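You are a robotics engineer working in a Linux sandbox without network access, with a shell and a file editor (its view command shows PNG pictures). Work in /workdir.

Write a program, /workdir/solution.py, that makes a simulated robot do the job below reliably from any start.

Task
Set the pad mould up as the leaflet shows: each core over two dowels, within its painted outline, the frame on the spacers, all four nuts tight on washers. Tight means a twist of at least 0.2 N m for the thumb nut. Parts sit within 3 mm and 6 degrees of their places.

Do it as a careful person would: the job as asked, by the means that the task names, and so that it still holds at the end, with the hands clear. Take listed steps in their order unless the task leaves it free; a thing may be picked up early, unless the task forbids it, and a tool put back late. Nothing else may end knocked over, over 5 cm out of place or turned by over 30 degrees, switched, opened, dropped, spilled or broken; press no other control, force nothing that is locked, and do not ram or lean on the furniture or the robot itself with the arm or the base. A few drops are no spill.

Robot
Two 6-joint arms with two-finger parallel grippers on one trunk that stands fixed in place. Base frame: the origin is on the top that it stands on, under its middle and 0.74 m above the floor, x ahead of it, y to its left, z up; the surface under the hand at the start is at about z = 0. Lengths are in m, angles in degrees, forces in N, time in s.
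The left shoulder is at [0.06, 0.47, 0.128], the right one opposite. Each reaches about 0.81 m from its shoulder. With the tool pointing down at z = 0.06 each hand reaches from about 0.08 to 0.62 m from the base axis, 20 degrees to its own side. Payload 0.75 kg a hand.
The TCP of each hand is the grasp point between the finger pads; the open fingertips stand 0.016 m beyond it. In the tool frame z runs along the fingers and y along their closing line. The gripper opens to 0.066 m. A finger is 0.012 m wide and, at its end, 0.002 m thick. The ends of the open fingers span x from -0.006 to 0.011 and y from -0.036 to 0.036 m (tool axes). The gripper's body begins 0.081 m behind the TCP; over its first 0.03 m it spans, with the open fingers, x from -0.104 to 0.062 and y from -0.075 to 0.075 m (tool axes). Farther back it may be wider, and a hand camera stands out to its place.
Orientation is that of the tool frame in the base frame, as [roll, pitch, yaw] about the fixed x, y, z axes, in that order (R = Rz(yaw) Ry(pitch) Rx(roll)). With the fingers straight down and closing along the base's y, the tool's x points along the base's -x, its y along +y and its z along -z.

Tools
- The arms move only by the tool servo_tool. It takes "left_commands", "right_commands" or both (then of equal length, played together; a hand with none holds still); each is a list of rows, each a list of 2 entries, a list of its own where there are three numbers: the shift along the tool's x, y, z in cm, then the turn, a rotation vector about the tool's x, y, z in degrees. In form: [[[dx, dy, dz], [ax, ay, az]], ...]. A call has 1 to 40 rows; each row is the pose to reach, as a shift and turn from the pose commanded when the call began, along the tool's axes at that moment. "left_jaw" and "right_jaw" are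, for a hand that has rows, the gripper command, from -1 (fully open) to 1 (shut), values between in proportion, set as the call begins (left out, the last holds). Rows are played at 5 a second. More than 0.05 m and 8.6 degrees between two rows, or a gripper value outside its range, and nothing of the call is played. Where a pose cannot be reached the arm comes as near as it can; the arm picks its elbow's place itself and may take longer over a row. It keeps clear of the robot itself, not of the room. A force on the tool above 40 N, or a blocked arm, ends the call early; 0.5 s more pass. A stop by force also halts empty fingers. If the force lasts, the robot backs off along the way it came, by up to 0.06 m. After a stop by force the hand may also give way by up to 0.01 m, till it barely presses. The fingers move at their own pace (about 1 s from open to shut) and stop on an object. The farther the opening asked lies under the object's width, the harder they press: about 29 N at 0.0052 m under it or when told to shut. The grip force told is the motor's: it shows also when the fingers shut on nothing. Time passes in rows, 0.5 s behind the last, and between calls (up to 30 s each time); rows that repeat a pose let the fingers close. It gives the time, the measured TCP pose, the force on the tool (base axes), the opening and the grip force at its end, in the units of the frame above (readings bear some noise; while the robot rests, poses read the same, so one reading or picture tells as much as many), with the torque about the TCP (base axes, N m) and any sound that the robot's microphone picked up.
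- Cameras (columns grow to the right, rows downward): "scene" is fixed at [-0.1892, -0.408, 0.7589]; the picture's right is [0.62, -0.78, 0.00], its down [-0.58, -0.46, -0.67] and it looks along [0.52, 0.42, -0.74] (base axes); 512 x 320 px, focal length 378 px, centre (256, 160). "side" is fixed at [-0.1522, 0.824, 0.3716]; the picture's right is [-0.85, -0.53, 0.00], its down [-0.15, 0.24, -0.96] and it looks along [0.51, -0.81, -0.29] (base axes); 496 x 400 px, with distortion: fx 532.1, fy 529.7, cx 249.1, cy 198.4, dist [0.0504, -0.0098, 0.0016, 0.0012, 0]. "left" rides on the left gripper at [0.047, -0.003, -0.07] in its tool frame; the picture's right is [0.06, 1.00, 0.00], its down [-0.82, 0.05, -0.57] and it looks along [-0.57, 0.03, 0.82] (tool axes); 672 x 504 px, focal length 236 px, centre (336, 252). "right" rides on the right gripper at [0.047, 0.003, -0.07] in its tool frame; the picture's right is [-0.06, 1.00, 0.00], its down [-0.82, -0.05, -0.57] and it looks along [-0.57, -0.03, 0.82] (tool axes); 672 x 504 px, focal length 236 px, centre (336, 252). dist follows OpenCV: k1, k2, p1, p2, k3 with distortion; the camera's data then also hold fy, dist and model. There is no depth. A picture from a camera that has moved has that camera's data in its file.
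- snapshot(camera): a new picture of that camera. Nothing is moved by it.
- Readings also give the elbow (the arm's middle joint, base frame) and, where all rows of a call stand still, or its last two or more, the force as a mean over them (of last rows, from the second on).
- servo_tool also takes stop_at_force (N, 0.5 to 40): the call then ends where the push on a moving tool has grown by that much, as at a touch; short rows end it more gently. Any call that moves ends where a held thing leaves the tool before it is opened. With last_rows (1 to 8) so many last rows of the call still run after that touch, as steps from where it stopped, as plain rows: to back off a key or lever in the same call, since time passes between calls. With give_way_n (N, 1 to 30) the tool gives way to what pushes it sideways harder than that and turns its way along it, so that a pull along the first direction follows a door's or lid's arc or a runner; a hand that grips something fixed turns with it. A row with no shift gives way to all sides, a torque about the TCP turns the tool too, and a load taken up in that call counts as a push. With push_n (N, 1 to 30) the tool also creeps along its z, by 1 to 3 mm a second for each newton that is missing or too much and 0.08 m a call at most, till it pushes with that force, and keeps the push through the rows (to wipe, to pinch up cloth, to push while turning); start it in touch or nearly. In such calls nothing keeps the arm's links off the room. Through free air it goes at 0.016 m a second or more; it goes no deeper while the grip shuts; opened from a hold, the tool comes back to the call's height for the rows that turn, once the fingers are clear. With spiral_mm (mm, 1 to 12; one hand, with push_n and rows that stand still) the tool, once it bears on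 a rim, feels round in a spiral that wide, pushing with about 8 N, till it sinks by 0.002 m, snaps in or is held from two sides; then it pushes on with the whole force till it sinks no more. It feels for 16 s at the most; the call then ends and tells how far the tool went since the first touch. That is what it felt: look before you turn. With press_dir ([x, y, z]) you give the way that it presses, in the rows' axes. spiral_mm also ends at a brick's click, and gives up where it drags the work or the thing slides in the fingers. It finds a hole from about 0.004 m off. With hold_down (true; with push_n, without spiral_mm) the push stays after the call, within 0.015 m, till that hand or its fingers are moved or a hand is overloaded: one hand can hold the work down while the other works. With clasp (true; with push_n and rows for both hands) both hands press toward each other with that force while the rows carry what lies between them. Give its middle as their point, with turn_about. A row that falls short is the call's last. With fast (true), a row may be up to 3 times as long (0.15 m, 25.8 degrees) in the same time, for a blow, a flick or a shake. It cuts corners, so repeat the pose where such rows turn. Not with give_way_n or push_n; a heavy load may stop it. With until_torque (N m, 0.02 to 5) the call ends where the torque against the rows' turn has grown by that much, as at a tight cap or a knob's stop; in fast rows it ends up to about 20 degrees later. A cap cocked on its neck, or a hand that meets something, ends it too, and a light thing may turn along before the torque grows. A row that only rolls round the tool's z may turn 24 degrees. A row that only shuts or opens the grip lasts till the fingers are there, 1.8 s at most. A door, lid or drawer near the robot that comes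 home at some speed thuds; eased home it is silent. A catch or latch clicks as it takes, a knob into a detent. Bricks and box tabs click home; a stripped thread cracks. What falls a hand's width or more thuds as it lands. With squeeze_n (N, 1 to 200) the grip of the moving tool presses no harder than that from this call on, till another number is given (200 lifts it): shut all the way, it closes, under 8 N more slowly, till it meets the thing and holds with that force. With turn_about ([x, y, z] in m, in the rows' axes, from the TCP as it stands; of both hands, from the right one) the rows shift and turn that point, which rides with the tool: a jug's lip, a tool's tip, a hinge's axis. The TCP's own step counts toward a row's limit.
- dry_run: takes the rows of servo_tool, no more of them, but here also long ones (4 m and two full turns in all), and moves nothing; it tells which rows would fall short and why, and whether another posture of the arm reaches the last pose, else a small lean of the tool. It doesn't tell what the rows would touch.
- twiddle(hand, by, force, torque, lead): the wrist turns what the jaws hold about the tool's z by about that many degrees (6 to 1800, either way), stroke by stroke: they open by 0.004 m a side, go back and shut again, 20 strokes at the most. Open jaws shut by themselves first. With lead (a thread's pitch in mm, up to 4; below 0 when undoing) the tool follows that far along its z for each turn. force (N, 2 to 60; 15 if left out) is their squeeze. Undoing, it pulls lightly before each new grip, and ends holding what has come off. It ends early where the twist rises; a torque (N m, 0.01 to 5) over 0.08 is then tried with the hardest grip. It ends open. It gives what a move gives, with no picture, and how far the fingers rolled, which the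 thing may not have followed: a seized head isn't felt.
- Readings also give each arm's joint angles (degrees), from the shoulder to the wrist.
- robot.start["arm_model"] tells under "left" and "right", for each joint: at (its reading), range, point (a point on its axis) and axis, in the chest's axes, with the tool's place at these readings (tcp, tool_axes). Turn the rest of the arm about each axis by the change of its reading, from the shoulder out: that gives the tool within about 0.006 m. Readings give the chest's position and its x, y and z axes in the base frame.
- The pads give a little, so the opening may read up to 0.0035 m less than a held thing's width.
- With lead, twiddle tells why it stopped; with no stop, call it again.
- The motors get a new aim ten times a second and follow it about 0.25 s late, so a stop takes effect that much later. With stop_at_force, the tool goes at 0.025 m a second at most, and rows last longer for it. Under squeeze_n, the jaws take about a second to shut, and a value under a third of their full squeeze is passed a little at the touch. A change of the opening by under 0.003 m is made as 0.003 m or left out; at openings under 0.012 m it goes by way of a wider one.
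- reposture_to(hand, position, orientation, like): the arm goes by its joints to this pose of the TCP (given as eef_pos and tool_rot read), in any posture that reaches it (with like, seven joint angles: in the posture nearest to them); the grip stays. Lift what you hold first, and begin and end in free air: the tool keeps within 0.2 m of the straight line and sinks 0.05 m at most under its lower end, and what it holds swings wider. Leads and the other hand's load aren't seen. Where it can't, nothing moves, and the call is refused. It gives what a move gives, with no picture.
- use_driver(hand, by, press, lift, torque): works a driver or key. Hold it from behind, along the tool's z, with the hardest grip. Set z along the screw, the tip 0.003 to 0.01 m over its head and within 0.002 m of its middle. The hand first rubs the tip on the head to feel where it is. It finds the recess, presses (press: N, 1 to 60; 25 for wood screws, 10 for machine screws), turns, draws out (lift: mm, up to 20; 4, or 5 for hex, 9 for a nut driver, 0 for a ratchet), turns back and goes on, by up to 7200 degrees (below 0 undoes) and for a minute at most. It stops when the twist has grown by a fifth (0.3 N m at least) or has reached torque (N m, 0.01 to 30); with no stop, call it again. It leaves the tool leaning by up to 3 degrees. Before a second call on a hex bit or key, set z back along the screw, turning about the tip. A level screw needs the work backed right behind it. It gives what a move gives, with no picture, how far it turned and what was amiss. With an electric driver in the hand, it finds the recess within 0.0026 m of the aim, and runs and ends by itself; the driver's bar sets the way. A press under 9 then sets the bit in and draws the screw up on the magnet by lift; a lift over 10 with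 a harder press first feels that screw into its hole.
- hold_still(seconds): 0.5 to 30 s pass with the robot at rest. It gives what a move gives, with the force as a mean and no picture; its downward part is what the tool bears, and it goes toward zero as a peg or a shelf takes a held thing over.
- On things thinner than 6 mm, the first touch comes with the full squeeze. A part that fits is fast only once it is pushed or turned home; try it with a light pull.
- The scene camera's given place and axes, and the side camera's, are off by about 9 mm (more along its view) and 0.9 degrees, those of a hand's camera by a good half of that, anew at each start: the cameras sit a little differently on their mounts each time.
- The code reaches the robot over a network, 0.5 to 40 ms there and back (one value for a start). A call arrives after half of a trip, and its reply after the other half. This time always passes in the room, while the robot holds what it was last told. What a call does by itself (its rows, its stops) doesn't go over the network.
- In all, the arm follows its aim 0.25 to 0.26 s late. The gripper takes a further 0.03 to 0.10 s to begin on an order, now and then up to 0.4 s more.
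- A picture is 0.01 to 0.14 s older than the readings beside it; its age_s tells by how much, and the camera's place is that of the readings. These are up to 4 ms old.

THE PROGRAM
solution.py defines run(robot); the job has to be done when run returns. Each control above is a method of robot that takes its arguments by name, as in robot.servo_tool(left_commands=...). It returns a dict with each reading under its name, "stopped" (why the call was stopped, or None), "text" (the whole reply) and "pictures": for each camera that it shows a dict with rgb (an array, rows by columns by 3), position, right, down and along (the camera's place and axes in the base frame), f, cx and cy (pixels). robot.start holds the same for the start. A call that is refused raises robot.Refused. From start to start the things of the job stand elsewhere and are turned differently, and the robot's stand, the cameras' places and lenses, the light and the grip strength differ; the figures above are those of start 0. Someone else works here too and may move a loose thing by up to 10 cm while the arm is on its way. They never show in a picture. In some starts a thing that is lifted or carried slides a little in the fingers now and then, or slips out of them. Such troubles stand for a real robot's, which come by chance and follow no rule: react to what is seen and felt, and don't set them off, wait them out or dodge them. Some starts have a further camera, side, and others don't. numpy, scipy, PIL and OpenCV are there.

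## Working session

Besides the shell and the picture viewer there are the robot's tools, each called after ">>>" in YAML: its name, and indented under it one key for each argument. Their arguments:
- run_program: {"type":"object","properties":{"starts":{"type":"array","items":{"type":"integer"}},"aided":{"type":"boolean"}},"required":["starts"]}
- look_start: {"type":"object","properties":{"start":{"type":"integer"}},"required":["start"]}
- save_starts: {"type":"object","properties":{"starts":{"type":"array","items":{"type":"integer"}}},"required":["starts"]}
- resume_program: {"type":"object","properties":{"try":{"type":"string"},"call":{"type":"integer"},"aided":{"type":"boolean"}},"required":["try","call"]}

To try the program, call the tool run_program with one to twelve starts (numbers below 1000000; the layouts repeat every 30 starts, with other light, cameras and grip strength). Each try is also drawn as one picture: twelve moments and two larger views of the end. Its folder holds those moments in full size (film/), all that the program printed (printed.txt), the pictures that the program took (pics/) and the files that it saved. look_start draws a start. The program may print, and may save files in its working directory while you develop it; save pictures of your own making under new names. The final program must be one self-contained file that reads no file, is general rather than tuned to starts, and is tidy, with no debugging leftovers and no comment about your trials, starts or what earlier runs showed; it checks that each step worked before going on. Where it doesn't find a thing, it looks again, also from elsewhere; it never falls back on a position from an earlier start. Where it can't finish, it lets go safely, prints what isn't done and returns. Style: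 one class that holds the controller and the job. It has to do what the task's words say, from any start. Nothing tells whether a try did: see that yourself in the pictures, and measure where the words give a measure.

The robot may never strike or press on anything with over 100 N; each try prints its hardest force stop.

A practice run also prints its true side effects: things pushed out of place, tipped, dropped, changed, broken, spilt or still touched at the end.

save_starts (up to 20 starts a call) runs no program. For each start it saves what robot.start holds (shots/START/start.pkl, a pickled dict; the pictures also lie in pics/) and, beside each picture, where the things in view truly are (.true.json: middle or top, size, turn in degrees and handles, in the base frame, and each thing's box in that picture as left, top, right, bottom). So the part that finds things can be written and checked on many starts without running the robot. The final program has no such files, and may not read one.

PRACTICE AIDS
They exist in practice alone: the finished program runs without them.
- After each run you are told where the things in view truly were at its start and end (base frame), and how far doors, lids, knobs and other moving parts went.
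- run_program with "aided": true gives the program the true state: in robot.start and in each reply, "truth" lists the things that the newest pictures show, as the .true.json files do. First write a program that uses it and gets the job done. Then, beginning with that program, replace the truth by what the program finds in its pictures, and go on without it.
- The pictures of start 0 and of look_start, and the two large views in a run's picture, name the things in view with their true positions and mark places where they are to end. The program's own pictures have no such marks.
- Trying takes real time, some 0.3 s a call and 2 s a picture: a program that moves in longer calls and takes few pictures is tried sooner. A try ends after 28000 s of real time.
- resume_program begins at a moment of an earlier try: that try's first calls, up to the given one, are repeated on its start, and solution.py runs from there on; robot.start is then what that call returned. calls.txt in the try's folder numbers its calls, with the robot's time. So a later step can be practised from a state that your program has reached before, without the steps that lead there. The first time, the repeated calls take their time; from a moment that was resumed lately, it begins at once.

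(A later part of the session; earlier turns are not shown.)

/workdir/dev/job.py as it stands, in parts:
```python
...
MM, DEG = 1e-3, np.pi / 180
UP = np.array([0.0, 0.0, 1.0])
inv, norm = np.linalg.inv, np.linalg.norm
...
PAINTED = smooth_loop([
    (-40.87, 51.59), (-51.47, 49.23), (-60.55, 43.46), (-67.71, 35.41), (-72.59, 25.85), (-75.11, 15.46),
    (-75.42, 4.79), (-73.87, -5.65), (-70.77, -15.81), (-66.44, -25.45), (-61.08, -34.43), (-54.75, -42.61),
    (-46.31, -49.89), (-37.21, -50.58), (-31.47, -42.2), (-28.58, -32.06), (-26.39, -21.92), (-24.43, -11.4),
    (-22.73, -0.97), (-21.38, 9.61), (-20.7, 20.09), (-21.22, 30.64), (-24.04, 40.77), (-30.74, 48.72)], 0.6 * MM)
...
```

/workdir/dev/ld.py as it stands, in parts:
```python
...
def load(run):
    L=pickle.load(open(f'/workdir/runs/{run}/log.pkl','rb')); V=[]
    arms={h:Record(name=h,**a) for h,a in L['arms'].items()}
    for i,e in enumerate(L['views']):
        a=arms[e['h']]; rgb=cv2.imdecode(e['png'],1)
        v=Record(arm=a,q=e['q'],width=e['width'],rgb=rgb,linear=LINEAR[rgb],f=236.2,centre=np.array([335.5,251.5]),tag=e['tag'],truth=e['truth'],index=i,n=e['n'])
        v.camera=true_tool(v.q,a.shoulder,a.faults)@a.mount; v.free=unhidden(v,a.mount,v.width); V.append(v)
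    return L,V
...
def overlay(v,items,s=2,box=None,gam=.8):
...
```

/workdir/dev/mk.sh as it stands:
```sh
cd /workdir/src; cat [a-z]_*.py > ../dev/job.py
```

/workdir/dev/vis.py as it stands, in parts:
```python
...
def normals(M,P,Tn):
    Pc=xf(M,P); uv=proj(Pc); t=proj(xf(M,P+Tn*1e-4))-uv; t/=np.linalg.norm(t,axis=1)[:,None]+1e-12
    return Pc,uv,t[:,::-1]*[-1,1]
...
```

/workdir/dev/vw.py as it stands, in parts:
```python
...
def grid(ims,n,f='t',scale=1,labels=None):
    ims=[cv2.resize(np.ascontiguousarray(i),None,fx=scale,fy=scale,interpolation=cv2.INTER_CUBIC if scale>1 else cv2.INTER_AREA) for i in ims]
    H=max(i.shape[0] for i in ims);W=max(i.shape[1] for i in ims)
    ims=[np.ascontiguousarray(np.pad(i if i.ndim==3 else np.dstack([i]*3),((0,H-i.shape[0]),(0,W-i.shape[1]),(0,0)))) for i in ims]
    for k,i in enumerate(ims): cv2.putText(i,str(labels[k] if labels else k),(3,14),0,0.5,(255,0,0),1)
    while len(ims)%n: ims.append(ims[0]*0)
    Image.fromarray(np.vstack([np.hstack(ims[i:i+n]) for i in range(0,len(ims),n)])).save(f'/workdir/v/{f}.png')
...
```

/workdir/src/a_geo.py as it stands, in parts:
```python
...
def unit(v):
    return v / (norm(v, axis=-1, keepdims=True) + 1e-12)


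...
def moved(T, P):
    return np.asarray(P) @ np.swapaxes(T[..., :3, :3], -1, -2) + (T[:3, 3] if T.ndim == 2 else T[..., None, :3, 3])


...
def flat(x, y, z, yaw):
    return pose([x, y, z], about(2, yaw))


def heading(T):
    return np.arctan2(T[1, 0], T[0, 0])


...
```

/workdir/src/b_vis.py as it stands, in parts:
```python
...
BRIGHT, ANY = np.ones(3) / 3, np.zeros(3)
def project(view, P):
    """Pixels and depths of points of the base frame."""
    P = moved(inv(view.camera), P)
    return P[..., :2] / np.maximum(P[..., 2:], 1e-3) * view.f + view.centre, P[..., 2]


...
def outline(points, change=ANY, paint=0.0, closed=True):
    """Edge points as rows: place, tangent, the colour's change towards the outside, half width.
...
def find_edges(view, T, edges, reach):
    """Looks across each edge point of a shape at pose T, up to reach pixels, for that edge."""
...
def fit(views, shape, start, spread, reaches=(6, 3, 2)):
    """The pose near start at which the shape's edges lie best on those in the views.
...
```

View /workdir/v/t.png

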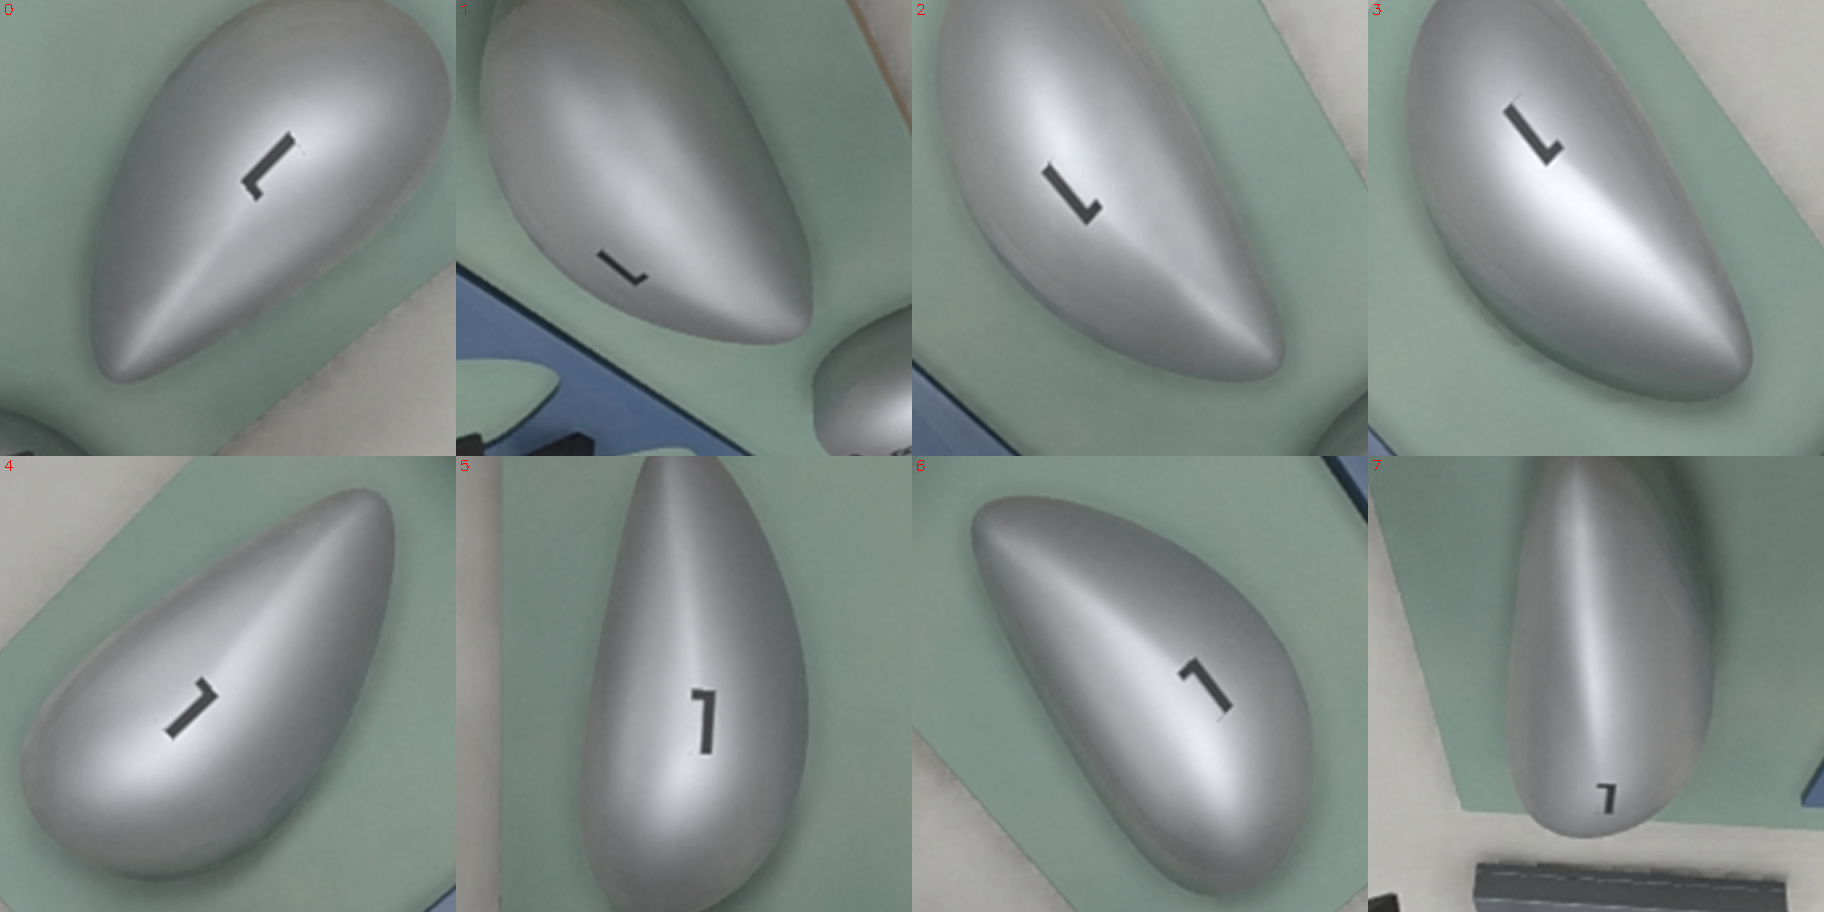

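```bash
cd /workdir/src; cat >> b_vis.py <<'E'


def silhouette(cloud, eye, change=ANY, n=48):
    """The edge points of a convex body, given by points on its surface, as seen from the eye."""
    ahead = unit(cloud.mean(0) - eye)
    right = unit(np.cross(ahead, np.eye(3)[np.argmin(np.abs(ahead))]))
    seen = (cloud - eye) @ np.c_[right, np.cross(ahead, right), ahead]
    seen = seen[:, :2] / seen[:, 2:]
    hull = cv2.convexHull(seen.astype(np.float32), clockwise=True, returnPoints=False)[:, 0]
    hull = np.r_[hull, hull[0]]
    length = np.r_[0, np.cumsum(norm(np.diff(seen[hull], axis=0), axis=1))]
    at = (np.arange(n) + 0.5) / n * length[-1]
    points, before, after = (np.stack([np.interp(at + d, length, c, period=length[-1]) for c in cloud[hull].T], 1)
                             for d in np.array([0, -0.3, 0.3]) * length[-1] / n)
    return np.c_[points, unit(after - before), np.tile(np.r_[change, 0], (n, 1))]
E
sh ../dev/mk.sh; cd ../dev; cat > c1.py <<'E'
from ld import *
from scipy.optimize import least_squares
C0=np.array([-47.5,0.2,0])*MM
nrm=np.cross(outline(PAINTED)[:,3:6],UP)
def cloud(p,left=True):
    foot=(PAINTED-nrm*p[0]*MM-C0)*[1,1,0]; c=np.array([p[1],p[2],0])*MM
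    Z=np.array([0,6,12,18,23,27,30,33,35,36.]); S=np.r_[1,p[3:12]]
    P=np.vstack([c+(foot-c)*s+[0,0,z*MM] for z,s in zip(Z,S)])
    return P if left else P*[-1,1,1]
GREEN=np.array([.5,-1,.5])*-1
if __name__=='__main__':
  p=np.r_[1.9,0,10,1,1,.92,.82,.7,.57,.4,.22,.05]; sets=[]
  for run in('011_start15','011_start0'):
    L,V=load(run); th={t['name']:t for t in L['truth']}
    for nm in('left pad core','right pad core'):
        t=th[nm]; sets.append(Record(V=[v for v in V if v.tag==nm],left=nm[0]=='l',T=flat(*t['centre'][:2],.008,t['yaw']*DEG),t=t))
  for s in sets:
    s.T=max([fit(s.V,lambda e:silhouette(cloud(p,s.left),e,GREEN,80),s.T@flat(0,0,0,a),[.01,.01,.001,.001,.001,.2],(12,8,5,3)) for a in(0,np.pi)],key=lambda r:r.score).pose
    print((s.T[:3,3]-s.t['centre'])*1000,heading(s.T)/DEG-s.t['yaw']); s.Ts=[s.T]*len(s.V)
  for it,reach in enumerate((4,3,3,2,2,2,2,2)):
    obs=[]
    for s in sets:
        s.T=fit(s.V,lambda e:silhouette(cloud(p,s.left),e,GREEN,80),s.T,[.01,.01,.0003,.001,.001,.2],(reach,)).pose
        for k,v in enumerate(s.V):
            r=fit([v],lambda e:silhouette(cloud(p,s.left),e,GREEN,80),s.T,[.0003,.0003,.0002,.002,.002,.002],(reach,)); s.Ts[k]=r.pose
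            e=find_edges(v,r.pose,silhouette(cloud(p,s.left),(inv(r.pose)@v.camera)[:3,3],GREEN,80),reach); obs.append((v,r.pose,s.left,e))
    def res(p):
        out=[]
        for v,T,left,e in obs:
            u=project(v,moved(T,cloud(p,left)))[0]; out.append((e.pixels*e.normals).sum(1)-(u@e.normals.T).max(0))
        return np.r_[np.concatenate(out),np.diff(np.r_[1,p[3:10]],2)*10,(p[-1]-.05)*30]
    r=least_squares(res,p,loss='cauchy',f_scale=.4); p=r.x; print(p.round(3).tolist(),np.median(np.abs(r.fun)))
  c=cloud(p); print(c.min(0)*1000,c.max(0)*1000)
  grid([overlay(v,[(T,lambda e:silhouette(cloud(p,left),e,n=80))],3,(T[:3,3]+[0,0,.015],110)) for v,T,left,e in obs[::4]],4,scale=.72)
E
python3 c1.py
```

```text
[ 2.41 -2.72 -9.79] 359.6766237246362
[  4.35  -2.15 -10.34] 0.20440185044250825
[  3.27   1.08 -11.28] -0.8384182586722089
[  4.53   1.21 -11.07] -0.8303311448466104
[1.628, 0.125, 11.928, 1.003, 0.994, 0.915, 0.763, 0.583, 0.402, 0.222, -0.085, 0.05] 0.2415743206170191
[1.587, -0.12, 11.904, 1.004, 0.994, 0.914, 0.76, 0.571, 0.382, 0.193, -0.085, 0.05] 0.19056198345113273
[1.595, -0.381, 11.92, 1.004, 0.995, 0.914, 0.758, 0.561, 0.365, 0.169, -0.085, 0.05] 0.18191911287172502
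[1.611, -0.576, 11.983, 1.005, 0.996, 0.915, 0.757, 0.558, 0.359, 0.16, -0.085, 0.05] 0.17994509268206116
[1.608, -0.628, 11.954, 1.004, 0.996, 0.915, 0.758, 0.558, 0.358, 0.158, -0.085, 0.05] 0.18156685594362187
[1.621, -0.766, 11.947, 1.005, 0.996, 0.916, 0.757, 0.557, 0.357, 0.157, -0.085, 0.05] 0.18374321540341043
[1.609, -0.785, 11.931, 1.005, 0.996, 0.915, 0.758, 0.556, 0.354, 0.152, -0.085, 0.05] 0.18241825279204704
[1.621, -0.887, 11.933, 1.004, 0.996, 0.916, 0.757, 0.555, 0.354, 0.152, -0.085, 0.05] 0.18220345740954258
[-26.52 -50.4    0.  ] [25.3  49.94 36.  ]
```

View /workdir/v/t.png

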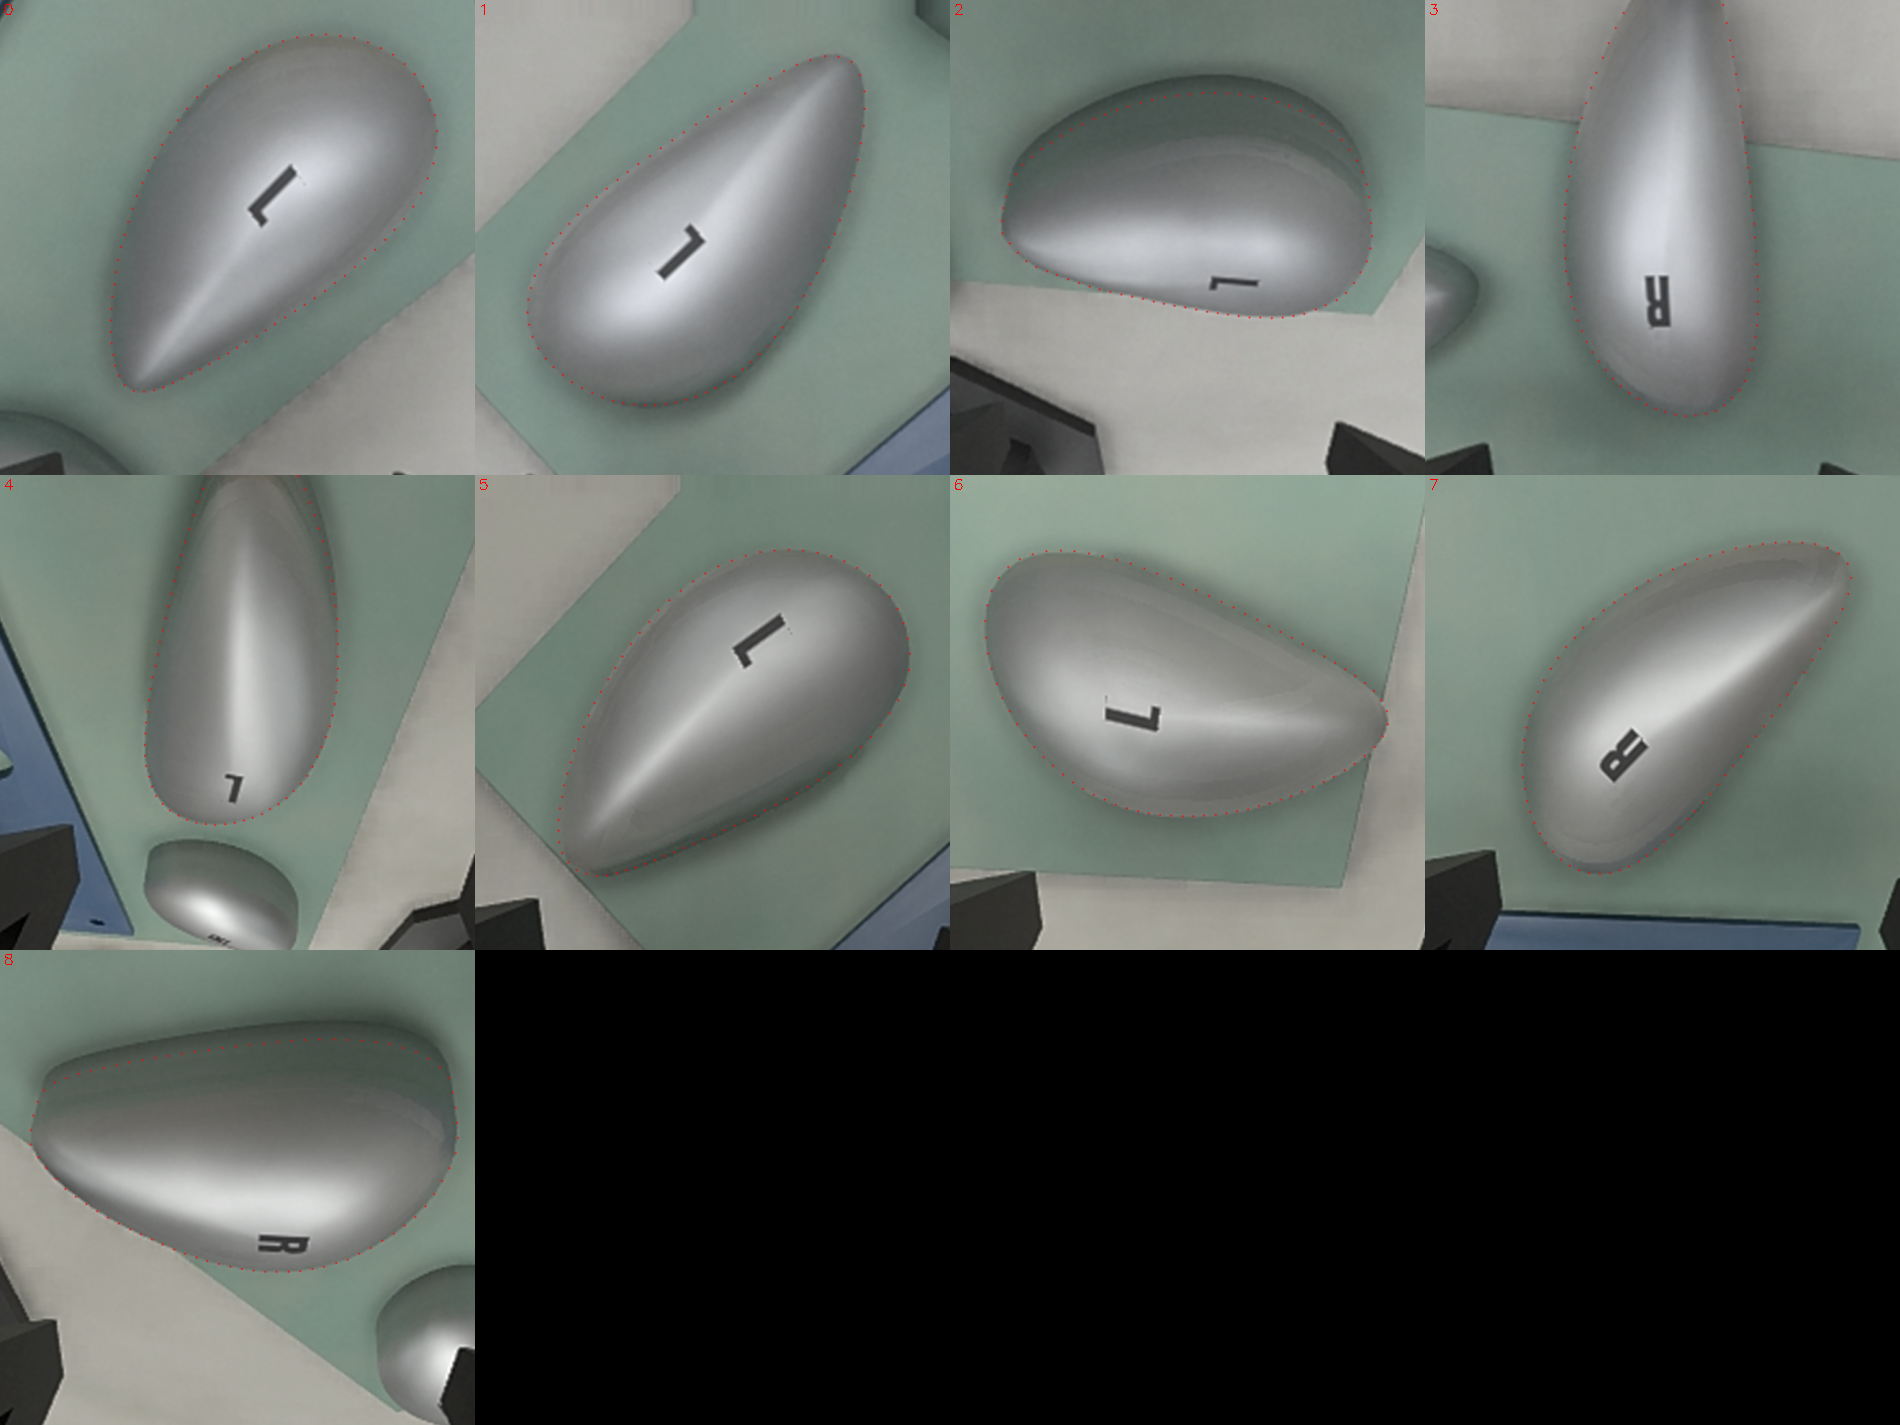

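```bash
cd /workdir/dev; sed -i 's/GREEN=np.array.*/GREEN=ANY/; s/\[.01,.01,.001,.001,.001,.2\]/[.01,.01,1e-6,1e-6,1e-6,.2]/; s/\[.01,.01,.0003,.001,.001,.2\]/[.01,.01,1e-6,1e-6,1e-6,.2]/; s/\[.0003,.0003,.0002,.002,.002,.002\]/[.0001,.0001,.00005,.0005,.0005,.001]/; s/p=np.r_\[1.9,0,10,1,1,.92,.82,.7,.57,.4,.22,.05\]/p=np.r_[1.7,-1,12,1,1,1,.95,.86,.74,.55,.35,.1]/; s/(p\[-1\]-.05)\*30/(p[-1]-.1)*10/' c1.py; python3 c1.py
```

```text
[  2.63  -2.41 -18.  ] 0.3944518024608783
[  4.04  -1.89 -18.  ] 0.8623167618862908
[  3.46   0.93 -18.  ] -0.7042845468703609
[  4.59   1.17 -18.  ] -0.9270462974558882
[1.741, -1.048, 12.019, 1.007, 1.006, 1.005, 0.96, 0.885, 0.794, 0.678, 0.35, 0.1] 0.5179527390113776
[1.765, -1.337, 8.939, 1.009, 1.007, 1.006, 0.967, 0.893, 0.801, 0.674, 0.35, 0.1] 0.4153160696584379
[1.773, -1.075, 11.307, 1.009, 1.007, 1.006, 0.97, 0.895, 0.804, 0.673, 0.35, 0.1] 0.36721741592616297
[1.772, -0.962, 12.033, 1.008, 1.007, 1.006, 0.971, 0.895, 0.804, 0.672, 0.35, 0.1] 0.35024698143712385
[1.771, -0.961, 12.032, 1.007, 1.006, 1.006, 0.972, 0.896, 0.804, 0.671, 0.35, 0.1] 0.3415474388753381
[1.776, -0.938, 11.255, 1.007, 1.007, 1.006, 0.972, 0.896, 0.805, 0.67, 0.35, 0.1] 0.3424886015083217
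[1.775, -0.899, 11.076, 1.007, 1.006, 1.006, 0.972, 0.897, 0.805, 0.669, 0.35, 0.1] 0.3471129218350484
[1.777, -0.898, 11.076, 1.007, 1.007, 1.006, 0.973, 0.897, 0.805, 0.668, 0.35, 0.1] 0.34479147163443713
[-26.44 -50.41   0.  ] [25.22 49.89 36.  ]
```

View /workdir/v/t.png

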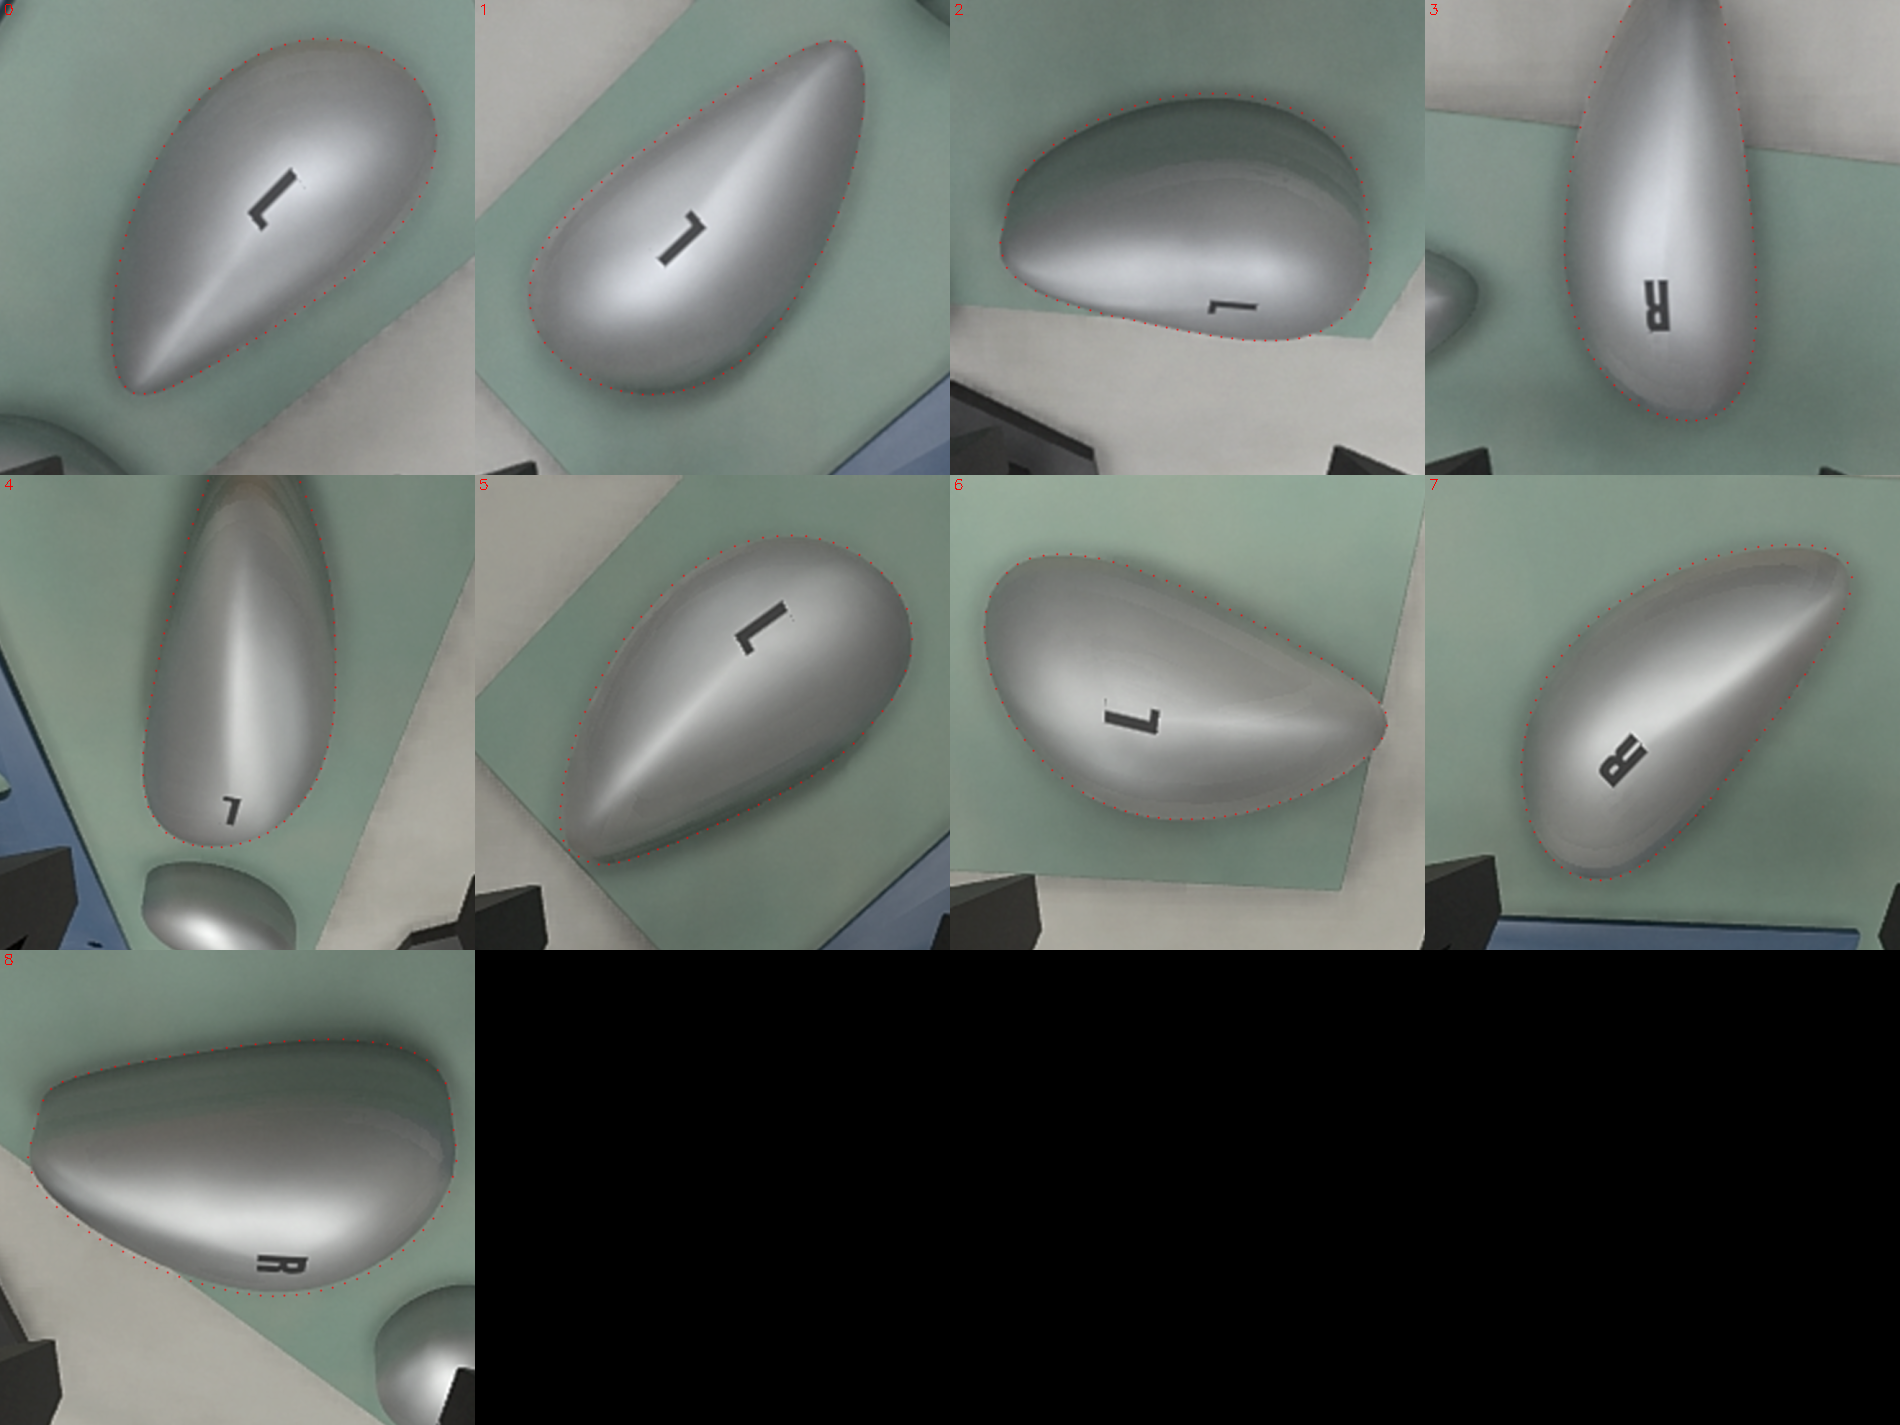

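```bash
cd /workdir; ls; ls src dev runs; wc -l src/*.py; cat src/a_geo.py
```

```text
dev
lst.py
pics
runs
shots
solution.py
src
start0
v
dev:
__pycache__
b1.py
b2.py
b3.py
b4.py
base.pkl
base_1_-0.0005.pkl
base_1_0.0005.pkl
base_1_0.pkl
base_2.2_0.0003.pkl
base_2.2_0.0005.pkl
base_2.2_0.0006.pkl
base_2.2_0.0007.pkl
base_2.2_0.001.pkl
base_2.2_0.pkl
base_2.8_0.0005.pkl
c1.py
dbg.py
f1.py
f2.py
f3.py
fing.pkl
geo.py
job.py
k1.py
k2.py
k3.py
k4.py
k5.py
kin.pkl
kin.py
l1.py
ld.py
mk.sh
s1.py
t1.py
tr.py
vis.py
vw.py

runs:
003_start0
004_start0
004_start4
005_start12
005_start15
005_start7
006_start15
007_start0
008_start0
008_start15
009_start0
010_start0
011_start0
011_start15

src:
a_geo.py
b_vis.py
c_things.py
d_job.py
  180 src/a_geo.py
  193 src/b_vis.py
   23 src/c_things.py
  314 src/d_job.py
  710 total
"""Sets up the pad mould: dowels, cores, spacers, clamp frame, washers and thumb nuts.

Lengths are in metres and angles in radians. Poses are 4 x 4 matrices in the base frame.
"""
from types import SimpleNamespace as Record

import cv2
import numpy as np
from scipy.optimize import least_squares
from scipy.spatial.transform import Rotation

MM, DEG = 1e-3, np.pi / 180
UP = np.array([0.0, 0.0, 1.0])
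inv, norm = np.linalg.inv, np.linalg.norm


# ---------------------------------------------------------------------------------- geometry

def unit(v):
    return v / (norm(v, axis=-1, keepdims=True) + 1e-12)


def turn(v):
    """Rotation matrices of rotation vectors."""
    v = np.asarray(v, float)
    angle = norm(v, axis=-1)[..., None, None]
    K = (v @ np.cross(np.eye(3), np.eye(3)[:, None]).reshape(3, 9)).reshape(v.shape[:-1] + (3, 3))
    return np.eye(3) + np.sinc(angle / np.pi) * K + np.sinc(angle / np.pi / 2) ** 2 / 2 * K @ K


def about(axis, angle):
    c, s = np.cos(angle), np.sin(angle)
    i, j = (axis + 1) % 3, (axis + 2) % 3
    R = np.zeros(np.shape(angle) + (3, 3))
    R[..., axis, axis], R[..., i, i], R[..., j, j], R[..., j, i], R[..., i, j] = 1, c, c, s, -s
    return R


def pose(p, R=np.eye(3)):
    T = np.zeros(np.broadcast_shapes(np.shape(p)[:-1], R.shape[:-2]) + (4, 4))
    T[..., :3, :3], T[..., :3, 3], T[..., 3, 3] = R, p, 1
    return T


def step(x):
    """Pose of a shift and a rotation vector."""
    return pose(x[..., :3], turn(x[..., 3:]))


def twist(T):
    """Shift and rotation vector of a pose."""
    return np.concatenate([T[..., :3, 3], Rotation.from_matrix(T[..., :3, :3]).as_rotvec()], -1)


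def moved(T, P):
    return np.asarray(P) @ np.swapaxes(T[..., :3, :3], -1, -2) + (T[:3, 3] if T.ndim == 2 else T[..., None, :3, 3])


def shifted(T, shift):
    return pose(T[..., :3, 3] + shift, T[..., :3, :3])


def flat(x, y, z, yaw):
    return pose([x, y, z], about(2, yaw))


def heading(T):
    return np.arctan2(T[1, 0], T[0, 0])


def pointing(yaw, tilt):
    """Tool axes with level jaws; at yaw 0 the camera is on the -x side, and tilt raises it."""
    return about(2, yaw) @ about(1, tilt + np.pi)


# ---------------------------------------------------------------------------------- the robot

UPPER_ARM, FOREARM, HAND = np.array([0.0596, 0, 0.3]), 0.3, 0.1997
JOINT_LOW = np.array([-75.8, -32, 26, -125, 16, -168]) * DEG
JOINT_HIGH = np.array([75.8, 68, 150, 125, 120, 168]) * DEG
JOINT_PLAY = np.array([0.27, 0.58, 0.48, 0.08, 0.08, 0.25]) * DEG
JOINT_STIFFNESS = np.array([43, 265, 227, 10.4, 37, 10.4])
# Spread of the faults in the readings: joint zeros, sag, tool place, shoulder place.
FAULT_SPREAD = np.r_[[3 * DEG] * 6, [0.05] * 3, [0.7 * MM] * 3, [0.4 * DEG] * 3, [2 * MM] * 3]
FULL_OPEN = 66 * MM
CAMERA_MOUNT = {"left": step(np.r_[0.0473, -0.0028, -0.0700, np.array([-28.05, -26.45, 83.65]) * DEG]),
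                "right": step(np.r_[0.0473, 0.0028, -0.0705, np.array([-26.85, -28.54, 90.21]) * DEG])}


def arm_points(q, shoulder):
    """Elbow, wrist and tool pose at joint angles q."""
    R = about(2, q[..., 0])
    elbow = shoulder + R @ about(1, q[..., 1]) @ UPPER_ARM
    R = R @ about(1, q[..., 1] + q[..., 2])
    wrist = elbow + FOREARM * R[..., 2]
    R = R @ about(2, q[..., 3]) @ about(1, q[..., 4]) @ about(2, q[..., 5])
    return elbow, wrist, pose(wrist + HAND * R[..., 2], R)


def forward(q, shoulder):
    return arm_points(q, shoulder)[2]


def backward(T, shoulder):
    w = T[..., :3, 3] - HAND * T[..., :3, 2] - shoulder
    upper, kink = norm(UPPER_ARM), np.arctan2(UPPER_ARM[0], UPPER_ARM[2])
    bend = np.arccos(np.clip(((w ** 2).sum(-1) - upper ** 2 - FOREARM ** 2) / (2 * upper * FOREARM), -1, 1))
    waist = np.arctan2(w[..., 1], w[..., 0])
    lean = (np.arctan2(np.hypot(w[..., 0], w[..., 1]), w[..., 2])
            - np.arctan2(FOREARM * np.sin(bend), upper + FOREARM * np.cos(bend)))
    W = np.swapaxes(about(2, waist) @ about(1, lean + bend), -1, -2) @ T[..., :3, :3]
    return np.stack([waist, lean - kink, bend + kink, np.arctan2(W[..., 1, 2], W[..., 0, 2]),
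                     np.arccos(np.clip(W[..., 2, 2], -1, 1)), np.arctan2(W[..., 2, 1], -W[..., 2, 0])], -1)


def joint_faults(q, faults):
    """True joint angles less their readings: zero errors, and sag under the arm's weight."""
    fore = FOREARM * np.sin(q[..., 1] + q[..., 2])
    hand = HAND * np.sin(q[..., 1] + q[..., 2] + q[..., 4])
    none = 0 * fore
    levers = [none, faults[6] * (FOREARM * np.sin(q[..., 1]) + fore), faults[7] * fore, none, faults[8] * hand, none]
    return faults[:6] + np.stack(levers, -1)


def true_tool(q, shoulder, faults):
    return forward(q + joint_faults(q, faults), shoulder + faults[15:]) @ step(faults[9:15])


def joints_for(T, shoulder, faults):
    q = backward(T @ inv(step(faults[9:15])), shoulder + faults[15:])
    return q - joint_faults(q - joint_faults(q, faults), faults)


def least_lean(waist):
    """How far the upper arm may lean back without reaching far past the side of its own foot."""
    room = (0.105 - 0.025 * np.cos(waist)) / (np.abs(np.sin(waist)) + 1e-6) - 0.02
    return np.maximum(-np.arcsin(np.minimum(room / UPPER_ARM[2], 1)), JOINT_LOW[1])


def within_reach(q, margin=0.0):
    return ((q > JOINT_LOW + margin) & (q < JOINT_HIGH - margin)).all(-1) & (q[..., 1] > least_lean(q[..., 0]) + margin)


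def limited(q):
    """The nearest allowed joint angles, with the forearm's direction kept where it can be."""
    q = np.array(q)
    excess = np.maximum(least_lean(q[..., 0]) - q[..., 1], 0)
    q[..., 1] += excess
    q[..., 2] -= excess
    return np.clip(q, JOINT_LOW, JOINT_HIGH)


def hand_spheres(width):
    """The hand as spheres (x, y, z, radius) in the tool's axes."""
    spheres = []
    for z in (15, 12, 9, 5, 0, -6, -12, -19, -27, -36, -46, -58):
        back, front = -1 + 0.365 * (z - 16), np.interp(-z, [-16, 18, 45], [8, 15, 33])
        inner, outer = 0.1 * (16 - z), np.interp(-z, [-16, 18, 35, 50], [2, 16, 24, 28])
        r = (outer - inner) / 2
        for x in np.linspace(back + r, front - r, 3):
            spheres += [(x, side * (width / MM / 2 + inner + r), z, r) for side in (-1, 1)]
    spheres += [(x, y, -92, 18) for x in (-17, 18) for y in np.linspace(-60, 60, 7)]
    spheres += [(51, 0, -75, 14), (-55, 0, -122, 24)] + [(-88, y, -122, 27) for y in (-8, 8)]
    spheres += [(0, 0, z, 38) for z in (-130, -165, -200)]
    return np.array(spheres) * MM


def distance_to(block, P):
    """Signed distance from points to a box or an upright cylinder."""
    over = np.abs(moved(inv(block.pose), P))
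    if block.round:
        over = np.stack([np.hypot(over[..., 0], over[..., 1]), over[..., 2]], -1) - block.half[1:]
    else:
        over = over - block.half
    return norm(np.maximum(over, 0), axis=-1) + np.minimum(over.max(-1), 0)


def block(T, size, round=False, lift=0.0):
    """A solid of this size that stands on the xy plane of T, or lift above it."""
    return Record(pose=T @ pose([0, 0, lift + size[2] / 2]), half=np.array(size) / 2, round=round)
```

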